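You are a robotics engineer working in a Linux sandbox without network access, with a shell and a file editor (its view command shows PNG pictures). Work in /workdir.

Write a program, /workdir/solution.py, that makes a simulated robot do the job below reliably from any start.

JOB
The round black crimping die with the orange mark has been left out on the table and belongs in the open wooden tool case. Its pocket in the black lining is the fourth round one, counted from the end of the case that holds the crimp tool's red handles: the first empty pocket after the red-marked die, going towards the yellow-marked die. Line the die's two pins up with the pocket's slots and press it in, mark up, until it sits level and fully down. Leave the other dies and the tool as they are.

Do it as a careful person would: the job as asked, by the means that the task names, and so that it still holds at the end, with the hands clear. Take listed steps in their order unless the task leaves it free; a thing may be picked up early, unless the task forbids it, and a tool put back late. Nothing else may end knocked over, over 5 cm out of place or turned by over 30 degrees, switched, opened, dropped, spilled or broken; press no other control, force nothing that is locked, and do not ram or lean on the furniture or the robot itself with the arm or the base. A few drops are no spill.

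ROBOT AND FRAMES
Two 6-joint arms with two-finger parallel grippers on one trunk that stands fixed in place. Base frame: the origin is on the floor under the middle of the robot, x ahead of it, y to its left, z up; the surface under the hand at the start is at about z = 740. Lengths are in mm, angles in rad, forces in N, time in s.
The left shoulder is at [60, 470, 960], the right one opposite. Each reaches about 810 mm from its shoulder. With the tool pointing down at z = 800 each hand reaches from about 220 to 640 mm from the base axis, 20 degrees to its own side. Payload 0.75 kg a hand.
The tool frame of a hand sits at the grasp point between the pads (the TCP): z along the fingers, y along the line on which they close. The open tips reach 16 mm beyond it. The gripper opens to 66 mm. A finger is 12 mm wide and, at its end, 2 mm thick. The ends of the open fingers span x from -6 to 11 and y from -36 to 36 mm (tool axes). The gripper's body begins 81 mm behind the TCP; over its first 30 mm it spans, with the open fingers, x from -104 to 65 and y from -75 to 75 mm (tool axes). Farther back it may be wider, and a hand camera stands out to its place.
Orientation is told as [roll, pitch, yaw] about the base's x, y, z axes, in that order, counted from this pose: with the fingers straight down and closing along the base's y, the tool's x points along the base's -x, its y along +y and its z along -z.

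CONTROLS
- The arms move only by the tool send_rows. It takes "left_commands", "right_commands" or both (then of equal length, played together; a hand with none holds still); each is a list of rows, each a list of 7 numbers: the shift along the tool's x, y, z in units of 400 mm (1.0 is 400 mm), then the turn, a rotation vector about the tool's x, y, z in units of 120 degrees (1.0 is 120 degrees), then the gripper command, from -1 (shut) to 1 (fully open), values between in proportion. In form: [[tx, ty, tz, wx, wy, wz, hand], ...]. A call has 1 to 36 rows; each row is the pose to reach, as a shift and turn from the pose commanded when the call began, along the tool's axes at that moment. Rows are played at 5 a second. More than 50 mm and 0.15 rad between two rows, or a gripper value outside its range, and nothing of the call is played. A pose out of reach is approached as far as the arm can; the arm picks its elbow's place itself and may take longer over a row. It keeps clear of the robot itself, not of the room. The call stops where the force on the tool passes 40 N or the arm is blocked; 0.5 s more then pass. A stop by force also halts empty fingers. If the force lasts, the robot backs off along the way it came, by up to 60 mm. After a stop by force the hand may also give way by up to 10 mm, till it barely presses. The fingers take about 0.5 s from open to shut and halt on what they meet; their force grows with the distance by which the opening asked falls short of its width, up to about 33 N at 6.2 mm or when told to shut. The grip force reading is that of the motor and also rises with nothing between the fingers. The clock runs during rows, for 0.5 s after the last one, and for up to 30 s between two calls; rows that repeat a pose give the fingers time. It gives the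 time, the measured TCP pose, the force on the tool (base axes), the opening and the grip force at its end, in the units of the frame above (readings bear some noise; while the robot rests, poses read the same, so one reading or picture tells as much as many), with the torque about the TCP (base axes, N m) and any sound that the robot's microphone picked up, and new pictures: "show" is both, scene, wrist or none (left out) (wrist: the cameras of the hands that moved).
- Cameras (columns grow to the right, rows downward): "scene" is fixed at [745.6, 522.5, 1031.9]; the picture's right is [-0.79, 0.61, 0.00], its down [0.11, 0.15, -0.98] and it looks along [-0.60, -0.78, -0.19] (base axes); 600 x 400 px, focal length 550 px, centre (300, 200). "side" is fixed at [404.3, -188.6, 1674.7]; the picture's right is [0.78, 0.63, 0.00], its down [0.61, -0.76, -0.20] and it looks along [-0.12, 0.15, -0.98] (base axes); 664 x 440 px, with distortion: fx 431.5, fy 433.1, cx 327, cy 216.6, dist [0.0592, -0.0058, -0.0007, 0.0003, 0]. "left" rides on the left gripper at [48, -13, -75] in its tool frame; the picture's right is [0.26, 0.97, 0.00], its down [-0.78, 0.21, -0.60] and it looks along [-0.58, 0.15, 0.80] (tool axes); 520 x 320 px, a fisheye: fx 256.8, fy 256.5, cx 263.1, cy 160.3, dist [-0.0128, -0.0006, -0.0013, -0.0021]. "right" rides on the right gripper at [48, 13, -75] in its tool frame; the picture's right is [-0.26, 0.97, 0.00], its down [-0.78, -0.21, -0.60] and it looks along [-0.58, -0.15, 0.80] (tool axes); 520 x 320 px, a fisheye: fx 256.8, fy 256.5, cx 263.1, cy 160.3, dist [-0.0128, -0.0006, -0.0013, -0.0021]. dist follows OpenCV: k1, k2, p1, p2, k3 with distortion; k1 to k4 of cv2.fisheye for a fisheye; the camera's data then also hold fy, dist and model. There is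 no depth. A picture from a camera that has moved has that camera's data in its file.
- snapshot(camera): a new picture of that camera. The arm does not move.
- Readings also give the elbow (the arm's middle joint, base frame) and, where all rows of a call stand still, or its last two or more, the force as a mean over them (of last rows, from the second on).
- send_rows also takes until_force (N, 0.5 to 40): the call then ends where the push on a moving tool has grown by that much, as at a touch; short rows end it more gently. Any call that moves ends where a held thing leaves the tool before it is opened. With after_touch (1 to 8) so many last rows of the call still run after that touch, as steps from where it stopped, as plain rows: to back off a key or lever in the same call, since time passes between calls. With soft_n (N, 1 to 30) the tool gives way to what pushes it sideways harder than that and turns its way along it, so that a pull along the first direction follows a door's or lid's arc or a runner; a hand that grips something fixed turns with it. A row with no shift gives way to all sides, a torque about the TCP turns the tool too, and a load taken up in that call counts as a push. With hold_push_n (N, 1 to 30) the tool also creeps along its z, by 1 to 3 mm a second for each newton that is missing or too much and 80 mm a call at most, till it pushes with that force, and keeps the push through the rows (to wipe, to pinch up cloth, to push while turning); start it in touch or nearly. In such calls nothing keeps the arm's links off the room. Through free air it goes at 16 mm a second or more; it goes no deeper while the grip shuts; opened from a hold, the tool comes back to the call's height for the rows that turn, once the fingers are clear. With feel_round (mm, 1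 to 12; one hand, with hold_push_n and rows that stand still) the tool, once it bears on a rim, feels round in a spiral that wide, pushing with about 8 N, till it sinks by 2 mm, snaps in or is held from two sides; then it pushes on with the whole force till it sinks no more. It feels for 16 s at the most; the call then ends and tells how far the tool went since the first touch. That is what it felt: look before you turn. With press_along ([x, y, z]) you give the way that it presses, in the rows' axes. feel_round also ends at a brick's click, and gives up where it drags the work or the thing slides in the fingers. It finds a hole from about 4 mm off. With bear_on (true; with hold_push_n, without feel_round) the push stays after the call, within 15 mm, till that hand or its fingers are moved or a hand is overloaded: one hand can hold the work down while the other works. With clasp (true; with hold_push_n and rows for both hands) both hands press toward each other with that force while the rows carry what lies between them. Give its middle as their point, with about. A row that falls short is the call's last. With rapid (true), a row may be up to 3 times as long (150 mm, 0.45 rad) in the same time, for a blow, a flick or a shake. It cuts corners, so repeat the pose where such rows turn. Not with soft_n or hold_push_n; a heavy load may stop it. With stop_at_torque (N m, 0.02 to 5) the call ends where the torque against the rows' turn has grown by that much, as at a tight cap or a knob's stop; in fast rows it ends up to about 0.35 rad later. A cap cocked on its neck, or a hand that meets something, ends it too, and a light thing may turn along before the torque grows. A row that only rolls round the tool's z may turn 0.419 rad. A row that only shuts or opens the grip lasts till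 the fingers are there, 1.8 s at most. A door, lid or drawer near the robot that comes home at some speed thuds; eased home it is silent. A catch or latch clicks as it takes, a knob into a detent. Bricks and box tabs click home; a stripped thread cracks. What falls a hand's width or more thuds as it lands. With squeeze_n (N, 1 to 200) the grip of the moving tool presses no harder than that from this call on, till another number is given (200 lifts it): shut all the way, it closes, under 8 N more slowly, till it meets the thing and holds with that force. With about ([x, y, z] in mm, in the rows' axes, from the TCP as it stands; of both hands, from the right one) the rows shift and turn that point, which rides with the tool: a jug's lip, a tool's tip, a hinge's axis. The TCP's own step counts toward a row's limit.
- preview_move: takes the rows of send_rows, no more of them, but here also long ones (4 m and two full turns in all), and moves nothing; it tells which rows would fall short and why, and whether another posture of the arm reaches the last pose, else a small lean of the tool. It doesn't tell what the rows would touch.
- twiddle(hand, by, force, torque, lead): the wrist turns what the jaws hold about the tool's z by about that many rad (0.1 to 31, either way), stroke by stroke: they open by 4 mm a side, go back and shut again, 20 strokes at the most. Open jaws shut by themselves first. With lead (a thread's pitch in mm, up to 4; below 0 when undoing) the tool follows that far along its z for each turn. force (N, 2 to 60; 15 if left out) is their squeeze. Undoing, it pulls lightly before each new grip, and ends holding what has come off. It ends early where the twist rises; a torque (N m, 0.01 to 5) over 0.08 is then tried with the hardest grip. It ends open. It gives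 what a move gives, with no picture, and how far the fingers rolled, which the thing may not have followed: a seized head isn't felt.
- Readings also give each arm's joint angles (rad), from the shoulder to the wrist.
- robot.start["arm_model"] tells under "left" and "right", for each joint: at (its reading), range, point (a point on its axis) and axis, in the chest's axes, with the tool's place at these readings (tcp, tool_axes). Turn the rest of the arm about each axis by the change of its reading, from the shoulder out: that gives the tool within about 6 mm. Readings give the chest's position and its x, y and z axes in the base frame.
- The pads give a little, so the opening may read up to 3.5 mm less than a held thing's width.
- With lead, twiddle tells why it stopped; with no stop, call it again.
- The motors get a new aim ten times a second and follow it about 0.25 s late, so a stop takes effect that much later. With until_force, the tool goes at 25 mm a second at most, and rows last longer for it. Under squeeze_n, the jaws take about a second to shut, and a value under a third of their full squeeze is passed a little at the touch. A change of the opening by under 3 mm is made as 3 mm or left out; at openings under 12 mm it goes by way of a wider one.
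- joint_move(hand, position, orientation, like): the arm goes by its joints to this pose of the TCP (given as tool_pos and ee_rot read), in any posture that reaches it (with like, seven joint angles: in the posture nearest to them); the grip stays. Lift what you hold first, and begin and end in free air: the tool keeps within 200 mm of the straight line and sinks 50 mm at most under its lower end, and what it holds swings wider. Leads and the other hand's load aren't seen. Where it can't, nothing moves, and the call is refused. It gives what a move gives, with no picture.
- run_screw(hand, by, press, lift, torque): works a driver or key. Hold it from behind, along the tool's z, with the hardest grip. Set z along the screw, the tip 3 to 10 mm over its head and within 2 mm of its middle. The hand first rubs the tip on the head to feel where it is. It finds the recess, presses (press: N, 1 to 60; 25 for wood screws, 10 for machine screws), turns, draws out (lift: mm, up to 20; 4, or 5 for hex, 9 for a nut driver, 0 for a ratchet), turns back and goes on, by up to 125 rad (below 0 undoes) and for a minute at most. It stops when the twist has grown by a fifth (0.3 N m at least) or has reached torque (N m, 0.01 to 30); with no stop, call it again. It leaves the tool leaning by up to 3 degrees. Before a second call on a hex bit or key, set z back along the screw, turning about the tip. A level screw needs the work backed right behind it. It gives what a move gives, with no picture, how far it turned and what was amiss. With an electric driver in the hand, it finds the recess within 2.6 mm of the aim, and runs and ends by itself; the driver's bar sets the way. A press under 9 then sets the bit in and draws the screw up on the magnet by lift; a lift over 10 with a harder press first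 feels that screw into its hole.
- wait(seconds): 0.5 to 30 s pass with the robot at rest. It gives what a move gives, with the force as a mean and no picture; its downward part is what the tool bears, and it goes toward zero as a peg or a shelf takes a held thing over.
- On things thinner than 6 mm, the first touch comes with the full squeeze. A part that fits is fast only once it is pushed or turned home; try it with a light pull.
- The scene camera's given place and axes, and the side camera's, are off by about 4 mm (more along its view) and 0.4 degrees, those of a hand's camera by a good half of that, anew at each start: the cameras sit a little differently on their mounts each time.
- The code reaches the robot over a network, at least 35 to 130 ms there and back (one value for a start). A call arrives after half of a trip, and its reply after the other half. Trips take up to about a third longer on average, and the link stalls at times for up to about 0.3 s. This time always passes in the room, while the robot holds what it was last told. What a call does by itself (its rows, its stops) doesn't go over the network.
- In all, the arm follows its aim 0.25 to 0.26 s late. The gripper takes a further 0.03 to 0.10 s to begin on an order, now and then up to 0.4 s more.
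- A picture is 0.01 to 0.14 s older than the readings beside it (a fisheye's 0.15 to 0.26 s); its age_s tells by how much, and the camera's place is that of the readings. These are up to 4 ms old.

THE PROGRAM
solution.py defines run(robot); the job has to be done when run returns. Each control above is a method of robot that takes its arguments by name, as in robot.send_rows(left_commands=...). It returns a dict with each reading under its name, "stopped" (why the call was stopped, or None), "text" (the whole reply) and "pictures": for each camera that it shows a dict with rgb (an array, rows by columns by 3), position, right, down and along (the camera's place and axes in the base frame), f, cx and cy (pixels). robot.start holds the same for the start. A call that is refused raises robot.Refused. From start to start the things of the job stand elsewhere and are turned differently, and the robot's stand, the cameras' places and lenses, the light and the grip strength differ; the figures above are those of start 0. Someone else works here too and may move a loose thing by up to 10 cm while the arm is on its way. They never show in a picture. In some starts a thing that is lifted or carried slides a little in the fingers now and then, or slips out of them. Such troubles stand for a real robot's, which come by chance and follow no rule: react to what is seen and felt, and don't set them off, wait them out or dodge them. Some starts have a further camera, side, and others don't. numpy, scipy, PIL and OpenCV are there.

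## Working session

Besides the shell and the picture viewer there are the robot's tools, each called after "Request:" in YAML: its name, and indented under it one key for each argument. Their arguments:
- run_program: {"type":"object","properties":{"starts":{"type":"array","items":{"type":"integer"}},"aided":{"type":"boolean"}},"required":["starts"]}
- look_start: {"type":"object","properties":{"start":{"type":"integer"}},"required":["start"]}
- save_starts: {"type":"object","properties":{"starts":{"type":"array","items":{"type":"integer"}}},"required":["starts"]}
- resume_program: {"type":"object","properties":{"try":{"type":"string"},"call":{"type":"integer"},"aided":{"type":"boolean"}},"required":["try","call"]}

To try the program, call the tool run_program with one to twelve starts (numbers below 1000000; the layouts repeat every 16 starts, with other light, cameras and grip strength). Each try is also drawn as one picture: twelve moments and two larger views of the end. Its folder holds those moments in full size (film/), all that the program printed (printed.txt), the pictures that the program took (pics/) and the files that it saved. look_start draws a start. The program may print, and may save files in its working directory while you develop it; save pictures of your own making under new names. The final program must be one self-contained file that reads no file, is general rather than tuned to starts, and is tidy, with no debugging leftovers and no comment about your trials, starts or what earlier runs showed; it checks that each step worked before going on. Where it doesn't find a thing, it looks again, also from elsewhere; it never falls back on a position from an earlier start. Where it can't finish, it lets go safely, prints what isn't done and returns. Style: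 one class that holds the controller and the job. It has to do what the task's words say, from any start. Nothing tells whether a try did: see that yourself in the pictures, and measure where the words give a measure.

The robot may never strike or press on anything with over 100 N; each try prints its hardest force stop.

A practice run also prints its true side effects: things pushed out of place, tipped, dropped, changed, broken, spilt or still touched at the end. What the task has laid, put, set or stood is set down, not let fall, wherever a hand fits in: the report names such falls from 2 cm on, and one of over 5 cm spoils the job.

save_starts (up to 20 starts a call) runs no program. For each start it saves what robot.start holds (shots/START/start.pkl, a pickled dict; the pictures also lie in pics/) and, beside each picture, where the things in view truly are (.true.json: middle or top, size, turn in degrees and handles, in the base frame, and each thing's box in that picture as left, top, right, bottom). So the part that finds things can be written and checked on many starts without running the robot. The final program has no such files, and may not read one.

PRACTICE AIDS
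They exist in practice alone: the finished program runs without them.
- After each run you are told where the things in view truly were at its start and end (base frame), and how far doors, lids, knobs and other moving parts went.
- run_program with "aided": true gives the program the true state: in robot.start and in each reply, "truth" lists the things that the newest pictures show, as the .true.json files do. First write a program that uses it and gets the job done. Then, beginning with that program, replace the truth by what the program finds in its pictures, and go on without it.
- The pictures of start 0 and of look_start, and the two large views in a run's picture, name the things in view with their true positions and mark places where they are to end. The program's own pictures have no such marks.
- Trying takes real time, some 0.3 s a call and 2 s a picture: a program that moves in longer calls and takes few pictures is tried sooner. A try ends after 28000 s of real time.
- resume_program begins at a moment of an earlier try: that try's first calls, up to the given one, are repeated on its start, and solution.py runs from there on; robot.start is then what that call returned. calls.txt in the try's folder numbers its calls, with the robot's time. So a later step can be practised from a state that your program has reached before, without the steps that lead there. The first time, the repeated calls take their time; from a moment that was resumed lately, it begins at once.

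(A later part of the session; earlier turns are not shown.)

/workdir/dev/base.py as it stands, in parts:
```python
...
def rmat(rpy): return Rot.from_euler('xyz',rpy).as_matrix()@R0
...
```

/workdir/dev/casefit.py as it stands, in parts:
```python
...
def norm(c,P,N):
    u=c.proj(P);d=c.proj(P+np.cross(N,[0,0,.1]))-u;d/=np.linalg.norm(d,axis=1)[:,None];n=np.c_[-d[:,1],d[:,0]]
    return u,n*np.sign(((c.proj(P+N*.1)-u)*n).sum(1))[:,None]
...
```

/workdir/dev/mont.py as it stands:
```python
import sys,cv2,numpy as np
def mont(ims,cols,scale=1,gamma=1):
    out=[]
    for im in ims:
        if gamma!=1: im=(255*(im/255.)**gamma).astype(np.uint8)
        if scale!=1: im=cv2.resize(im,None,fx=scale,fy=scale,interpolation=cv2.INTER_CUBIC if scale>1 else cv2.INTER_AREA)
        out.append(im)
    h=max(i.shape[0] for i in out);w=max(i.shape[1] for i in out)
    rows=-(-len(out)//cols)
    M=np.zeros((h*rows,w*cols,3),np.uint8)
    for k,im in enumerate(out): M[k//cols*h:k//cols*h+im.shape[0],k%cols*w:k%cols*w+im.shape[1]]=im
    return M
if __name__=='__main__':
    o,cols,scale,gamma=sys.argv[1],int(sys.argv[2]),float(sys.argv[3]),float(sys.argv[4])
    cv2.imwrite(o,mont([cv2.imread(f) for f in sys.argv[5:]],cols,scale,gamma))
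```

```bash
cd /workdir; mkdir -p src; cat > src/a_head.py <<'E'
"""Put the orange-marked crimping die back into its pocket in the tool case.

The joint readings are some degrees off, so each hand steers by its own camera:
models of the fingers, the die and the case are fitted to its pictures. No hand
reaches both the die and the pocket, so the right hand sets the die down on the
flat strip of the lining, and the left hand takes it from there, lowers it into
the pocket and presses it home.

Lengths are in mm, angles in rad, poses are 4 x 4 matrices.
Die frame: origin under its middle, x along the pins towards the mark, z up.
Case frame: origin in the middle of the die's pocket at the level of the lining,
x towards the hinge, y towards the red handles, z up.
"""
from itertools import product
from types import SimpleNamespace

import cv2
import numpy as np
from scipy.spatial.transform import Rotation

TABLE_Z = 740.0
LINING_Z = TABLE_Z + 22.0
POCKET_DEPTH = 11.0
DIE_HEIGHT = 12.0
DIE_WIDTH = 30.0
DIE_FACE = [(13.6, 9.6), (8.1, 15.0), (-8.1, 15.0), (-13.6, 9.6),
            (-13.6, -9.6), (-8.1, -15.0), (8.1, -15.0), (13.6, -9.6)]
PIN_RADIUS, PIN_END = 3.9, 27.0
DIE_MARK = (9.07, 0.15)
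DIE_HOLES = [(5.0, 2.7), (-5.0, 1.5)]

# The row of pockets from the handles' end: middle, and whether it is empty.
POCKETS = [(1.7, 111.4, True), (1.2, 74.7, True), (0.4, 36.6, False), (0.0, 0.0, True),
           (-0.5, -36.9, True), (-1.0, -74.6, False), (-1.6, -113.0, False)]
RED_MARK, YELLOW_MARK = (9.8, 36.6), (8.5, -74.6)
LABELS = [(17.35, 43.4, -129.2, -86.3), (34.85, 41.0, -79.15, -18.2)]

# One finger in the tool frame, with y counted outwards from its gripping edge.
TIP = np.array([2.4, 0.0, 15.7])
FINGER_EDGES = [((13.4, 13.9, -10.6), (8.4, 3.5, 13.8), 12),
                ((4.6, 0.0, 15.75), (0.3, 0.0, 15.6), 5),
                ((-2.3, 0.3, 12.3), (-16.0, 4.05, -25.0), 14)]
FINGER_BULK = [(6, 0, 15.8), (-1.2, 0, 15.6), (8, 2.5, 16), (13.7, 14.5, -12), (30, 3, -30),
               (31, 26, -33), (36, 5, -45), (36, 32, -50), (-30, 8, -62), (20, 60, -62)]
MAX_OPENING = 66.0

BLACK, GREY, WHITE = (35, 35, 35), (55, 55, 55), (205, 205, 205)
WOOD, RED, BLUE = (180, 130, 75), (165, 40, 45), (50, 110, 200)
YELLOW, ORANGE = (180, 175, 50), (200, 110, 35)


def pose(position=(0, 0, 0), turn=(0, 0, 0)):
    """The pose with this position and rotation vector."""
    matrix = np.eye(4)
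    matrix[:3, :3] = Rotation.from_rotvec(turn).as_matrix()
    matrix[:3, 3] = position
    return matrix


def flat(x, y, z, yaw=0.0):
    return pose((x, y, z), (0, 0, yaw))


def inverse(matrix):
    return np.linalg.inv(matrix)


def carry(matrix, points):
    return np.asarray(points, float) @ matrix[:3, :3].T + matrix[:3, 3]


def nudged(matrix, step, pivot=None):
    """The pose shifted by step[:3] and turned by step[3:] about pivot (default: itself)."""
    pivot = matrix[:3, 3] if pivot is None else pivot
    return pose(pivot + step[:3], step[3:]) @ pose(-pivot) @ matrix


def between(start, end):
    """The step that nudges start into end."""
    turn = Rotation.from_matrix(end[:3, :3] @ start[:3, :3].T).as_rotvec()
    return np.r_[end[:3, 3] - start[:3, 3], turn]


def heading(matrix):
    return np.arctan2(matrix[1, 0], matrix[0, 0])


def tilt(matrix):
    return np.arccos(np.clip(matrix[2, 2], -1, 1))


def spread(shift, height, lean, yaw):
    """Uncertainty of a pose: shift and height in mm, lean and yaw in degrees."""
    return np.r_[shift, shift, height, np.radians([lean, lean, yaw])]


def project(view, points):
    """Pixels of these points in a fisheye view."""
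    local = (points - view.camera[:3, 3].astype(points.dtype)) @ view.camera[:3, :3].astype(points.dtype)
    radius = np.hypot(local[..., 0], local[..., 1]) + 1e-9
    angle = np.arctan2(radius, local[..., 2])
    squared = np.minimum(angle, 1.5) ** 2
    k1, k2, k3, k4 = view.dist
    bent = angle * (1 + squared * (k1 + squared * (k2 + squared * (k3 + squared * k4))))
    return local[..., :2] * (bent / radius)[..., None] * view.focal + view.centre


def sample(image, pixels, smooth=cv2.INTER_LINEAR):
    """The image's values at a 2-D array of pixels; zero outside it."""
    return cv2.remap(image, pixels.astype(np.float32), None, smooth)


def tones(rgb):
    """Brightness and two colour differences, with the dark tones lifted."""
    red, green, blue = np.moveaxis(np.sqrt(np.asarray(rgb, np.float32)), -1, 0)
    return np.stack([(red + green + blue) / 3, 1.5 * (red - green), 1.5 * (green - blue)], -1)


def patches(areas):
    """Sample points and their tones for areas (x0, x1, y0, y1, z, nx, ny, colour)."""
    points, colours = [], []
    for x0, x1, y0, y1, z, nx, ny, colour in areas:
        grid = list(product(np.linspace(x0, x1, nx), np.linspace(y0, y1, ny), [z]))
        points += grid
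        colours += [colour] * len(grid)
    return np.array(points, np.float32), tones(colours)


def edge(start, end, count, channel=0):
    """Rows of point, direction and image channel; seen from above, brighter to the right."""
    start, end = np.array(start, float), np.array(end, float)
    direction = (end - start) / np.linalg.norm(end - start)
    return np.c_[np.linspace(start, end, count), np.tile(direction, (count, 1)), np.full(count, channel)]


def loop(corners, z, pitch, margin):
    """Edges round a polygon: brighter inside if its corners run clockwise."""
    rows = []
    for start, end in zip(corners, np.roll(corners, -1, axis=0)):
        start, end = np.r_[start, z], np.r_[end, z]
        length = np.linalg.norm(end - start)
        inset = (end - start) / length * min(margin, 0.45 * length)
        rows.append(edge(start + inset, end - inset, int(max(length - 2 * margin, 0) / pitch) + 1))
    return np.vstack(rows)


def bright_box(x0, x1, y0, y1, z, pitch):
    return loop([(x0, y0), (x0, y1), (x1, y1), (x1, y0)], z, pitch, 1.3)


def mark_edges(middle, z):
    x, y = middle
    return bright_box(x - 2.28, x + 2.28, y - 4.93, y + 4.93, z, 0.9)


def case_edges():
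    rows = [bright_box(*label, 0.0, 2.5) for label in LABELS]
    rows += [mark_edges(RED_MARK, 0.8), mark_edges(YELLOW_MARK, 0.8),
             edge((44.4, 5, 0), (44.4, -75, 0), 14)]
    for x, y, empty in POCKETS:
        half = [(31.15, 5.55), (15.25, 5.55), (15.25, 16.35),
                (-15.25, 16.35), (-15.25, 5.55), (-28.2, 5.55)]
        rim = loop(half + [(a, -b) for a, b in half[::-1]], -0.6, 2.2, 2.4)
        keep = (rim[:, 0] < (32 if -80 < y < 10 else 16)) & (empty | (np.abs(rim[:, 0]) > 28))
        rows.append(rim[keep] + [x, y, 0, 0, 0, 0, 0])
    return np.vstack(rows)


def case_walls(eye):
    """Those edges of the wooden walls that stand out when seen from eye."""
    rows = []
    if eye[0] < -40:
        rows.append(edge((-38.9, 130, 6.9), (-38.9, -190, 6.9), 54))
    if eye[0] < -52:
        rows.append(edge((-47.4, -120, -22), (-47.4, 60, -22), 20, 1))
    if eye[1] > -200:
        rows.append(edge((110, -212.4, 6.9), (-35, -212.4, 6.9), 20, 1))
    if eye[1] < 135:
        rows.append(edge((-35, 147.6, 6.9), (110, 147.6, 6.9), 20, 1))
    return rows


def die_top_edges():
    rows = [mark_edges(DIE_MARK, DIE_HEIGHT)]
    for y, radius in DIE_HOLES:
        angles = np.arange(0, 2 * np.pi, 1.0 / radius)
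        rows.append(np.array([(radius * np.cos(a), y + radius * np.sin(a), DIE_HEIGHT,
                               -np.sin(a), np.cos(a), 0, 0) for a in angles]))
    return np.vstack(rows)


def die_solids():
    """The corners of the die's body and of its two pins."""
    ring = [(PIN_RADIUS * np.cos(a), DIE_HEIGHT / 2 + PIN_RADIUS * np.sin(a))
            for a in np.arange(16) * np.pi / 8]
    body = [(x, y, z) for x, y in DIE_FACE for z in (0, DIE_HEIGHT)]
    pins = [[(side * x, y, z) for x in (12.5, PIN_END) for y, z in ring] for side in (1, -1)]
    return [np.array(corners, float) for corners in [body] + pins]


CASE_EDGES, DIE_TOP_EDGES, DIE_SOLIDS = case_edges(), die_top_edges(), die_solids()
CASE_PATCHES = patches([
    (-43, -43, -205, 140, 7, 1, 30, WOOD), (-30, 110, -208, -208, 7, 8, 1, WOOD),
    (-30, 110, 143, 143, 7, 8, 1, WOOD), (-31, -5, -192, 126, 0, 3, 24, BLACK),
    (8, 26, -60, 18, 0, 2, 7, BLACK), (8, 22, 56, 126, 0, 2, 6, BLACK),
    (50, 50, -190, 0, 0, 1, 16, BLACK), (72, 108, -90, -5, 4, 3, 6, GREY),
    (21, 40, -125, -90, 0, 3, 5, WHITE), (38, 38, -76, -39, 0, 1, 7, WHITE),
    (37, 39, -31, -22, 0, 2, 4, BLUE), (52, 52, 20, 60, 4, 1, 5, RED),
    (45, 45, 70, 112, 4, 1, 5, RED), (103, 103, 28, 115, 4, 1, 9, RED),
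    (9, 10.6, 34, 39, 1, 2, 4, RED), (7.7, 9.3, -77, -72, 1, 2, 4, YELLOW),
    (126, 126, -190, 125, 8, 1, 14, WHITE)])
DIE_AREAS = [(8, 10, -3, 3, 12, 2, 4, ORANGE), (-10, 2, -10, 10, 12, 4, 5, GREY),
             (8, 8, -10, 10, 12, 1, 2, GREY), (19, 24, 0, 0, 7, 3, 1, GREY),
             (-24, -19, 0, 0, 7, 3, 1, GREY)]
DIE_PATCHES = patches(DIE_AREAS + [(-1, 1, 4, 6, 12, 2, 2, (12, 12, 12))])
DIE_ON_TABLE_PATCHES = patches(DIE_AREAS + [
    (-16, 16, -23, 23, 6, 5, 2, WHITE), (-24, 24, -13, 13, 6, 2, 2, WHITE),
    (-35, 35, -10, 10, 6, 2, 3, WHITE)])


class Trouble(Exception):
    """A step did not work."""


class DieJob:
    """The robot's controller and the job."""

E
cat > src/b_vision.py <<'E'
    # ---- seeing

    def make_view(self, hand, picture):
        """A picture with its lens, its camera's pose as read and the pixels that can be used."""
        rgb = np.asarray(picture['rgb'], np.float32)
        tool = self.tool(hand)
        view = SimpleNamespace(
            hand=hand, rgb=rgb, tool=tool, camera=tool @ self.mount[hand], opening=self.opening(hand),
            channels=[rgb.mean(2), rgb[..., 0] - rgb[..., 2]],
            focal=np.float32([picture['f'], picture['fy']]),
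            centre=np.float32([picture['cx'], picture['cy']]), dist=[float(k) for k in picture['dist']])
        view.free = np.zeros(rgb.shape[:2], np.uint8)
        cv2.circle(view.free, tuple(int(c) for c in view.centre), int(0.98 * picture['f']), 1, -1)
        view.free[:3] = view.free[-3:] = view.free[:, :3] = view.free[:, -3:] = 0
        fingers = [np.array(FINGER_BULK) * [1, side, 1] + [0, side * view.opening / 2, 0] for side in (1, -1)]
        return self.without(view, tool, fingers, 3 if hand in self.calibrated else 10)

    @staticmethod
    def without(view, placed, solids, margin=3):
        """The view with these convex solids masked out."""
        free = view.free.copy()
        for corners in solids:
            hull = cv2.convexHull(project(view, carry(placed, corners)).astype(np.int32))
            cv2.fillPoly(free, [hull], 0)
            cv2.polylines(free, [hull], True, 0, 2 * margin)
        return SimpleNamespace(**{**vars(view), 'free': free})

    @staticmethod
    def likeness(view, model, guess, steps, pivot, blur):
        """How well the model's colours match the view, for each step away from the guess."""
        points, wanted = model
        image = np.dstack([tones(cv2.GaussianBlur(view.rgb, (0, 0), blur)), view.free]).astype(np.float32)
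        arms = (carry(guess, points) - pivot).astype(np.float32)
        scores = []
        for part in np.array_split(steps, len(steps) // 2000 + 1):
            turns = Rotation.from_rotvec(part[:, 3:]).as_matrix().astype(np.float32)
            placed = arms @ turns.transpose(0, 2, 1) + (pivot + part[:, None, :3]).astype(np.float32)
            seen = sample(image, project(view, placed))
            weight = (seen[..., 3] > 0.99).astype(np.float32)
            count = weight.sum(1) + 1e-3
            seen = seen[..., :3] * weight[..., None]
            seen_sum, wanted_sum = seen.sum(1), weight @ wanted
            both = np.einsum('ijk,jk->i', seen, wanted) - (seen_sum * wanted_sum).sum(1) / count
            seen_power = np.einsum('ijk,ijk->i', seen, seen) - (seen_sum ** 2).sum(1) / count
            wanted_power = weight @ (wanted ** 2).sum(1) - (wanted_sum ** 2).sum(1) / count
            match = both / np.sqrt((seen_power + count + 20) * (wanted_power + 20))
            scores.append(match * (count / len(points)) ** 0.2)
        return np.concatenate(scores)

    def search(self, view, model, guess, sigma, pivot=None, draws=1500):
        """The pose near the guess whose colours match best, and its score."""
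        pivot = guess[:3, 3] if pivot is None else pivot
        steps = self.random.normal(size=(draws, 6)) * sigma
        for blur in (3.0, 2.5, 2.0, 1.5, 1.2, 1.0, 1.0):
            scores = self.likeness(view, model, guess, steps, pivot, blur)
            scores -= 0.003 * ((steps / sigma) ** 2).sum(1)
            best = steps[np.argsort(-scores)[:30]]
            scatter = np.cov(best.T) * 0.7 + np.diag((0.04 * sigma) ** 2)
            steps = best[self.random.integers(0, 20, 500)]
            steps = np.vstack([best, steps + self.random.multivariate_normal(np.zeros(6), scatter, 500)])
        return nudged(guess, best[0], pivot), scores.max()

    def sweep(self, view, model, middle, reach, pitch, yaws, blur):
        """The best few level poses on a grid round the middle, well apart from one another."""
        offsets = np.arange(-reach, reach + 1, pitch)
        places = np.array(list(product(offsets, offsets, [0.0])))
        places = places[sample(view.free, project(view, places + middle)[None], cv2.INTER_NEAREST)[0] > 0]
        steps = np.array([(*place, 0, 0, yaw) for place in places for yaw in yaws]).reshape(-1, 6)
        if not len(steps):
            return []
        scores = self.likeness(view, model, pose(middle), steps, middle, blur)
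        found = []
        while len(found) < 4 and scores.max() > 0.25:
            best = steps[scores.argmax()]
            found.append(pose(middle + best[:3], best[3:]))
            scores[np.linalg.norm(steps[:, :2] - best[:2], axis=1) < 30] = 0
        return found

    @staticmethod
    def measure_edges(view, placed, edges, reach):
        """For each model edge point in view: the nearest clear edge across it, and its weight."""
        points = carry(placed, edges[:, :3])
        pixels = project(view, points)
        along = project(view, points + 0.1 * edges[:, 3:6] @ placed[:3, :3].T) - pixels
        along /= np.linalg.norm(along, axis=1, keepdims=True) + 1e-9
        across = along[:, ::-1] * [-1, 1]
        offsets = np.arange(-reach - 1, reach + 1.01, 0.25)
        line = pixels[:, None] + across[:, None] * offsets[:, None]
        profile = np.zeros(line.shape[:2])
        for number, channel in enumerate(view.channels):
            values = sum(sample(channel, line + along[:, None] * side, cv2.INTER_CUBIC) for side in (-1, 0, 1))
            profile += values / 3 * (edges[:, 6:] == number)
        slope = profile[:, 4:] - profile[:, :-4]
        offsets = offsets[2:-2]
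        peak = (slope * (1 - 0.4 * (offsets / (reach + 0.5)) ** 2))[:, 2:-2].argmax(1) + 2
        before, top, after = (slope[np.arange(len(edges)), peak + k] for k in (-2, 0, 2))
        shift = 0.25 * (before - after) / np.minimum(before - 2 * top + after, -1e-6)
        found = pixels + across * (offsets[peak] + np.clip(shift, -0.5, 0.5))[:, None]
        weight = np.clip(top / 12, 0, 1) * (top > 1.5) * (top >= np.maximum(before, after))
        free = sample(view.free, pixels[None], cv2.INTER_NEAREST)[0] > 0
        return edges[free, :3], found[free], across[free], weight[free]

    def refine(self, views, outline, guess, sigma, reaches, pivot=None):
        """Fit a model's edges to the views; gives the pose, the share that fits and the errors."""
        pivot = guess[:3, 3] if pivot is None else pivot
        prior = np.diag(1 / np.r_[sigma, 0.25] ** 2)
        state = np.zeros(7)
        for reach in reaches:
            placed = nudged(guess, state[:6], pivot)
            measured = [self.measure_edges(view, placed, outline(view, placed), reach) for view in views]
            weight = np.concatenate([m[3] for m in measured])

            def misses(values):
                moved = nudged(guess, values[:6], pivot)
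                gaps = [((project(view, carry(moved, points)) - found) * across).sum(1)
                        for view, (points, found, across, _) in zip(views, measured)]
                # Bright areas bleed into dark ones, so all edges share a small offset.
                return np.concatenate(gaps) - 0.25 - values[6]

            slopes = np.stack([(misses(state + step) - misses(state)) / 1e-4 for step in np.eye(7) * 1e-4], 1)
            for _ in range(4):
                miss = misses(state)
                trust = weight / (1 + (miss / (0.25 * reach)) ** 2) / 0.5 ** 2
                normal = slopes.T @ (slopes * trust[:, None]) + prior
                state -= np.linalg.solve(normal, slopes.T @ (trust * miss) + prior @ state)
        fits = (np.abs(misses(state)) < 0.8) & (weight > 0)
        return SimpleNamespace(pose=nudged(guess, state[:6], pivot), count=fits.sum(),
                               share=fits.sum() / max(len(fits), 1),
                               error=np.sqrt(np.diag(np.linalg.inv(normal)))[:6])

    def calibrate(self, view):
        """Correct the place of a hand's camera by where its own open fingers appear."""
        rows = []
        for side in (1, -1):
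            for start, end, count in FINGER_EDGES:
                ends = np.array([start, end]) * [1, side, 1] + [0, side * view.opening / 2, 0]
                rows.append(edge(*ends[::side], count))
        edges = np.vstack(rows)
        mount = self.mount[view.hand]
        own = SimpleNamespace(**{**vars(view), 'camera': mount, 'free': np.ones_like(view.free)})
        shifts = np.array(list(product(np.arange(-7, 7.1, 0.5), np.arange(-7, 7.1, 0.5), range(-7, 8))))
        pixels = project(own, edges[:, :3] + shifts[:, None])
        along = project(own, edges[:, :3] + edges[:, 3:6]) - project(own, edges[:, :3])
        across = 2 * along[:, ::-1] * [-1, 1] / np.linalg.norm(along, axis=1, keepdims=True)
        image = np.log(cv2.GaussianBlur(view.channels[0], (0, 0), 1) + 15)
        contrast = np.clip(sample(image, pixels + across) - sample(image, pixels - across), -0.2, 0.6)
        fit = self.refine([own], lambda *_: edges, pose(shifts[contrast.mean(1).argmax()]),
                          spread(2, 2, 0.1, 0.1), (3, 2, 2), mount[:3, 3])
        if fit.share < 0.75 or fit.error[:3].max() > 0.7:
            return False
        self.mount[view.hand] = inverse(fit.pose) @ mount
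        self.calibrated.add(view.hand)
        return True

    @staticmethod
    def case_outline(view, placed):
        return np.vstack([CASE_EDGES] + case_walls(carry(inverse(placed), view.camera[:3, 3])))

    @staticmethod
    def die_silhouette(view, placed):
        """The die's outline against a bright ground, with the edges on its top."""
        pixels = [project(view, carry(placed, corners)).astype(np.float32) for corners in DIE_SOLIDS]
        hulls = [cv2.convexHull(p, clockwise=True, returnPoints=False)[:, 0] for p in pixels]
        rows = []
        for number, (corners, hull) in enumerate(zip(DIE_SOLIDS, hulls)):
            others = [pixels[k][hulls[k]] for k in range(len(hulls)) if k != number]
            for a, b in zip(hull, np.roll(hull, -1)):
                count = int(np.linalg.norm(pixels[number][a] - pixels[number][b]) / 2.5) + 1
                side = edge(corners[a], corners[b], 2 * count + 1)[1::2]
                rows += [row for row, at in zip(side, project(view, carry(placed, side[:, :3])))
                         if all(cv2.pointPolygonTest(other, tuple(at), True) < -2 for other in others)]
        return np.vstack(rows + [DIE_TOP_EDGES])

    def fit_case(self, view, guess, sigma):
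        """The case's pose in the view, or None."""
        pivot = np.r_[view.tool[:2, 3], guess[2, 3]]
        pivot = carry(guess, np.clip(carry(inverse(guess), pivot), (0, -150, 0), (60, 80, 0)))
        best = None
        for _ in range(3):
            rough, score = self.search(view, CASE_PATCHES, guess, sigma, pivot)
            fit = self.refine([view], self.case_outline, rough, spread(5, 8, 4, 3), (6, 4, 3, 2, 1.5), pivot)
            fit.score = score
            if score > 0.55 and fit.count > 50 and (best is None or fit.share > best.share):
                best = fit
            if best is not None and best.share > 0.7:
                break
        return best if best is not None and best.share > 0.4 else None

    @staticmethod
    def hue_at(view, placed, point):
        """Hue in degrees at a point of a model, or None where it is hidden or colourless."""
        pixel = project(view, carry(placed, point))[None, None]
        hue, saturation, _ = cv2.cvtColor(sample(view.rgb, pixel) / 255, cv2.COLOR_RGB2HSV)[0, 0]
        if saturation < 0.25 or not sample(view.free, pixel, cv2.INTER_NEAREST)[0, 0]:
            return None
        return (hue + 180) % 360 - 180

    def is_orange(self, view, die):
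        hue = self.hue_at(view, die, (*DIE_MARK, DIE_HEIGHT))
        return hue is not None and 14 < hue < 44

    def fit_die_on_table(self, view, guess, sigma):
        """The pose of the die against the bright table, or None."""
        options = [self.search(view, DIE_ON_TABLE_PATCHES, guess @ flat(0, 0, 0, turn), sigma, draws=800)
                   for turn in (0, np.pi)]
        rough, score = max(options, key=lambda option: option[1])
        lean = max(np.degrees(sigma[3]), 1)
        rough = nudged(rough, np.r_[0, 0, 0, between(rough, guess)[3:5] * (abs(heading(inverse(guess) @ rough)) < 0.3), 0])
        fit = self.refine([view], self.die_silhouette, rough, spread(10, 10, lean, 10), (5, 3, 2, 1.5))
        fit.score = score
        return fit if score > 0.55 and fit.share > 0.5 and self.is_orange(view, fit.pose) else None

E
cat > dev/off.py <<'E'
import sys,pickle,time,json,glob; sys.path.insert(0,'dev')
import numpy as np,cv2
from base import rmat
from mont import mont
np.set_printoptions(suppress=True,linewidth=200,precision=1)
def load(parts):
    g={}; exec(compile(''.join(open(f'src/{p}.py').read() for p in parts),'sol','exec'),g); return g
import os
G=load([p for p in ['a_head','b_vision','c_arm','d_job'] if os.path.exists(f'src/{p}.py')]); globals().update({k:v for k,v in G.items() if not k.startswith('__')})
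class Off(DieJob):
    def __init__(s,start):
        s.reading=start; s.random=np.random.default_rng(0); s.calibrated=set(); s.mount={}
        for h in ('left','right'):
            p=start['pictures'][h]; c=np.eye(4); c[:3,:3]=Rotation.from_matrix(np.array([p['right'],p['down'],p['along']]).T).as_matrix(); c[:3,3]=p['position']
            s.mount[h]=inverse(s.tool(h))@c
    def tool(s,h):
        T=np.eye(4);T[:3,:3]=rmat(s.reading[h+'_ee_rot']);T[:3,3]=s.reading[h+'_tool_pos'];return T
    def opening(s,h): return s.reading[h+'_opening']
def desc(T): return '%s rpy %s'%(T[:3,3],Rotation.from_matrix(T[:3,:3]).as_euler('xyz',degrees=True))
def draw(view,items,scale=2,mask=True):
    im=(255*(view.rgb/255)**.6).astype(np.uint8)[...,::-1].copy()
    if mask: im[view.free==0,0]=160
    im=cv2.resize(im,None,fx=scale,fy=scale,interpolation=cv2.INTER_CUBIC)
    for T,E,col in items:
        for u in (project(view,carry(T,E[:,:3]))+.5)*scale-.5:
            if abs(u).max()<5000: cv2.circle(im,tuple(int(round(x)) for x in u),1 if scale>2 else 0,col,-1)
    return im
def truth(i):
    T={}
    for f in glob.glob(f'shots/{i}/pics/*.true.json'):
        for t in json.load(open(f))['things']: T[t['name']]=t
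    return T
E
cat > dev/t1.py <<'E'
exec(open('dev/off.py').read())
ims=[]
for i in range(16):
    s=pickle.load(open(f'shots/{i}/start.pkl','rb')); J=Off(s); T=truth(i)
    t0=time.time()
    v=J.make_view('left',s['pictures']['left'])
    c=J.sweep(v,CASE_PATCHES,np.array([450,100,LINING_Z]),260,13,np.radians(np.arange(-40,41,8)),3)
    t1=time.time()
    f=J.fit_case(v,c[0],spread(10,10,3,4))
    print(i,'case',desc(c[0]),T['fourth die pocket']['top'],'->',f and (desc(f.pose),round(f.score,2),round(f.share,2),f.count),'%.1f %.1f'%(t1-t0,time.time()-t1))
    if i<3: ims.append(draw(v,[(f.pose,J.case_outline(v,f.pose),(0,255,0))] if f else []))
    v=J.make_view('right',s['pictures']['right']); t0=time.time()
    c=J.sweep(v,DIE_ON_TABLE_PATCHES,np.array([550,-250,TABLE_Z]),260,7,np.radians(np.arange(0,360,30)),1.5); t1=time.time()
    for g in c:
        f=J.fit_die_on_table(v,g,spread(4,8,2,15))
        if f: break
    print('    die',T['orange marked die']['centre'],(T['orange marked die']['yaw']+90)%360-180,c and desc(c[0]),'->',f and (desc(f.pose),round(f.score,2),round(f.share,2),f.count),'%.1f %.1f'%(t1-t0,time.time()-t1),J.calibrate(v))
    if i<1: ims.append(draw(v,[(f.pose,J.die_silhouette(v,f.pose),(0,255,0))] if f else []))
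cv2.imwrite('pics/m.png',mont(ims,2))
E
python3 dev/t1.py 2>&1 | sed 's/np.float..//g; s/np.int64//g'
```

```text
0 case [385.  74. 762.] rpy [0. 0. 0.] [390.0, 77.0, 751.0] -> ('[385.6  72.5 760.5] rpy [-0.8  0.5 -0.1]', (0.88), (0.95), (415)) 0.2 0.1
    die [461.0, -288.0, 746.0] -143.0 [ 451. -293.  740.] rpy [   0.    0. -120.] -> ('[ 455.6 -292.1  725. ] rpy [   0.8    0.6 -137.4]', (0.87), (0.98), (96)) 0.2 0.1 True
1 case [372. 165. 762.] rpy [0. 0. 0.] [390.0, 177.0, 751.0] -> ('[378.4 165.3 762.5] rpy [-2.6  1.7 -1.4]', (0.87), (0.97), (427)) 0.1 0.1
    die [513.0, -208.0, 746.0] -35.0 [ 535. -216.  740.] rpy [  0.   0. -30.] -> ('[ 531.4 -212.8  741.6] rpy [ -0.2   0.8 -38.7]', (0.89), (0.95), (91)) 0.2 0.1 True
2 case [437. 100. 762.] rpy [0. 0. 0.] [440.0, 127.0, 751.0] -> ('[436.  105.6 762.3] rpy [-2.3 -0.8  0.4]', (0.89), (0.92), (395)) 0.2 0.1
    die [608.0, -224.0, 746.0] 45.0 [ 633. -216.  740.] rpy [ 0.  0. 60.] -> ('[ 634.  -217.1  735.1] rpy [-1.5  1.7 47.6]', (0.83), (0.9), (82)) 0.2 0.1 True
3 case [463. 152. 762.] rpy [0. 0. 0.] [440.0, 127.0, 751.0] -> ('[458.5 146.3 769.9] rpy [ 2.3 -2.9 -0. ]', (0.88), (0.96), (369)) 0.2 0.1
    die [564.0, -249.0, 746.0] -129.0 [ 549. -237.  740.] rpy [   0.    0. -150.] -> ('[ 552.9 -234.8  731. ] rpy [  -1.9    1.7 -129.8]', (0.85), (0.96), (91)) 0.2 0.1 True
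4 case [385. 113. 762.] rpy [0. 0. 0.] [390.0, 127.0, 751.0] -> ('[384.9 119.8 755.3] rpy [-1.5  1.2  0.8]', (0.9), (0.95), (435)) 0.2 0.1
    die [550.0, -267.0, 746.0] -160.0 [ 563. -279.  740.] rpy [  0.   0. 180.] -> ('[ 562.7 -276.7  737.4] rpy [   0.     0.3 -158.9]', (0.87), (0.91), (86)) 0.2 0.1 True
5 case [450. 165. 762.] rpy [0. 0. 0.] [440.0, 177.0, 751.0] -> ('[446.4 165.4 764.6] rpy [-1.  -2.1 -0.9]', (0.87), (0.92), (348)) 0.1 0.1
    die [479.0, -172.0, 746.0] -98.0 [ 479. -174.  740.] rpy [  0.   0. -90.] -> ('[ 484.6 -174.6  731.1] rpy [  0.5   1.3 -96.1]', (0.91), (0.86), (95)) 0.2 0.1 True
6 case [476.  74. 762.] rpy [0. 0. 0.] [440.0, 77.0, 751.0] -> ('[467.7  66.8 771.7] rpy [ 0.7 -5.7 -0.6]', (0.85), (0.94), (376)) 0.2 0.1
    die [542.0, -311.0, 746.0] 78.0 [ 542. -293.  740.] rpy [ 0.  0. 60.] -> None 0.1 0.3 True
7 case [424.  61. 762.] rpy [0. 0. 8.] [440.0, 77.0, 751.0] -> ('[421.6  63.6 757.4] rpy [-2.9  2.2  3.2]', (0.86), (0.92), (398)) 0.2 0.1
    die [563.0, -268.0, 746.0] 18.0 [ 563. -265.  740.] rpy [  0.   0. 150.] -> None 0.1 0.3 True
8 case [437. 113. 762.] rpy [0. 0. 0.] [440.0, 127.0, 751.0] -> ('[443.2 116.2 761.7] rpy [-1.1 -0.5 -0.8]', (0.86), (0.94), (368)) 0.2 0.1
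    die [525.0, -298.0, 746.0] -45.0 [ 514. -307.  740.] rpy [  0.   0. -30.] -> ('[ 522.2 -307.   733.6] rpy [  0.2   0.2 -43.4]', (0.87), (0.88), (84)) 0.2 0.1 True
9 case [411. 126. 762.] rpy [0. 0. 8.] [440.0, 127.0, 751.0] -> ('[419.6 127.  761.3] rpy [-2.6  4.6  4.5]', (0.87), (0.96), (436)) 0.1 0.1
    die [536.0, -300.0, 746.0] -104.0 [ 542. -314.  740.] rpy [   0.    0. -120.] -> ('[ 545.6 -315.5  734.2] rpy [   0.1    1.  -110.7]', (0.89), (0.91), (100)) 0.1 0.1 True
10 case [489. 165. 762.] rpy [0. 0. 0.] [490.0, 177.0, 751.0] -> ('[489.4 160.8 757.9] rpy [-2.1  0.6 -1. ]', (0.82), (0.9), (284)) 0.1 0.1
    die [569.0, -142.0, 746.0] -84.0 [ 563. -146.  740.] rpy [  0.   0. -90.] -> ('[ 576.2 -145.6  728.4] rpy [ -1.2   0.8 -84. ]', (0.86), (0.82), (79)) 0.2 0.1 True
11 case [476.  87. 762.] rpy [0. 0. 0.] [490.0, 77.0, 751.0] -> ('[483.3  82.4 756.2] rpy [-0.2  2.  -0.8]', (0.81), (0.93), (279)) 0.2 0.1
    die [672.0, -260.0, 746.0] 72.0 [ 682. -265.  740.] rpy [ 0.  0. 60.] -> ('[ 690.1 -266.7  736.3] rpy [ 0.5  0.8 75.3]', (0.82), (0.91), (86)) 0.2 0.1 False
12 case [424.  74. 762.] rpy [0. 0. 0.] [440.0, 77.0, 751.0] -> ('[433.   67.7 755.8] rpy [-1.7  1.9  0.9]', (0.83), (0.96), (303)) 0.2 0.1
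    die [484.0, -271.0, 746.0] 59.0 [ 486. -286.  740.] rpy [ 0.  0. 60.] -> ('[ 488.3 -290.2  734.2] rpy [-0.2  3.2 61.8]', (0.88), (0.93), (96)) 0.2 0.1 True
13 case [385. 139. 762.] rpy [0. 0. 0.] [390.0, 127.0, 751.0] -> ('[387.4 137.5 761.4] rpy [ 1.8  0.2 -1.2]', (0.91), (0.95), (458)) 0.2 0.1
    die [552.0, -218.0, 746.0] -166.0 [ 570. -223.  740.] rpy [  0.   0. 180.] -> ('[ 573.6 -219.5  740.1] rpy [   1.3    2.2 -166.7]', (0.88), (0.96), (91)) 0.2 0.1 True
14 case [489.  74. 762.] rpy [0. 0. 0.] [490.0, 77.0, 751.0] -> ('[489.4  79.5 764.2] rpy [ 0.4 -0.3  0.6]', (0.87), (0.93), (372)) 0.2 0.1
    die [529.0, -262.0, 746.0] -61.0 [ 528. -258.  740.] rpy [  0.   0. -60.] -> ('[ 533.7 -261.   735.3] rpy [  0.1   1.4 -59.7]', (0.88), (0.91), (86)) 0.2 0.1 True
15 case [502. 113. 762.] rpy [0. 0. 0.] [490.0, 127.0, 751.0] -> ('[501.8 112.7 762.8] rpy [-0.1 -2.4 -2.6]', (0.88), (0.95), (386)) 0.2 0.1
    die [582.0, -238.0, 746.0] 175.0 [ 605. -258.  740.] rpy [  0.   0. 180.] -> ('[ 607.9 -257.7  735.7] rpy [  2.    0.9 176.5]', (0.86), (0.86), (78)) 0.2 0.1 True
```

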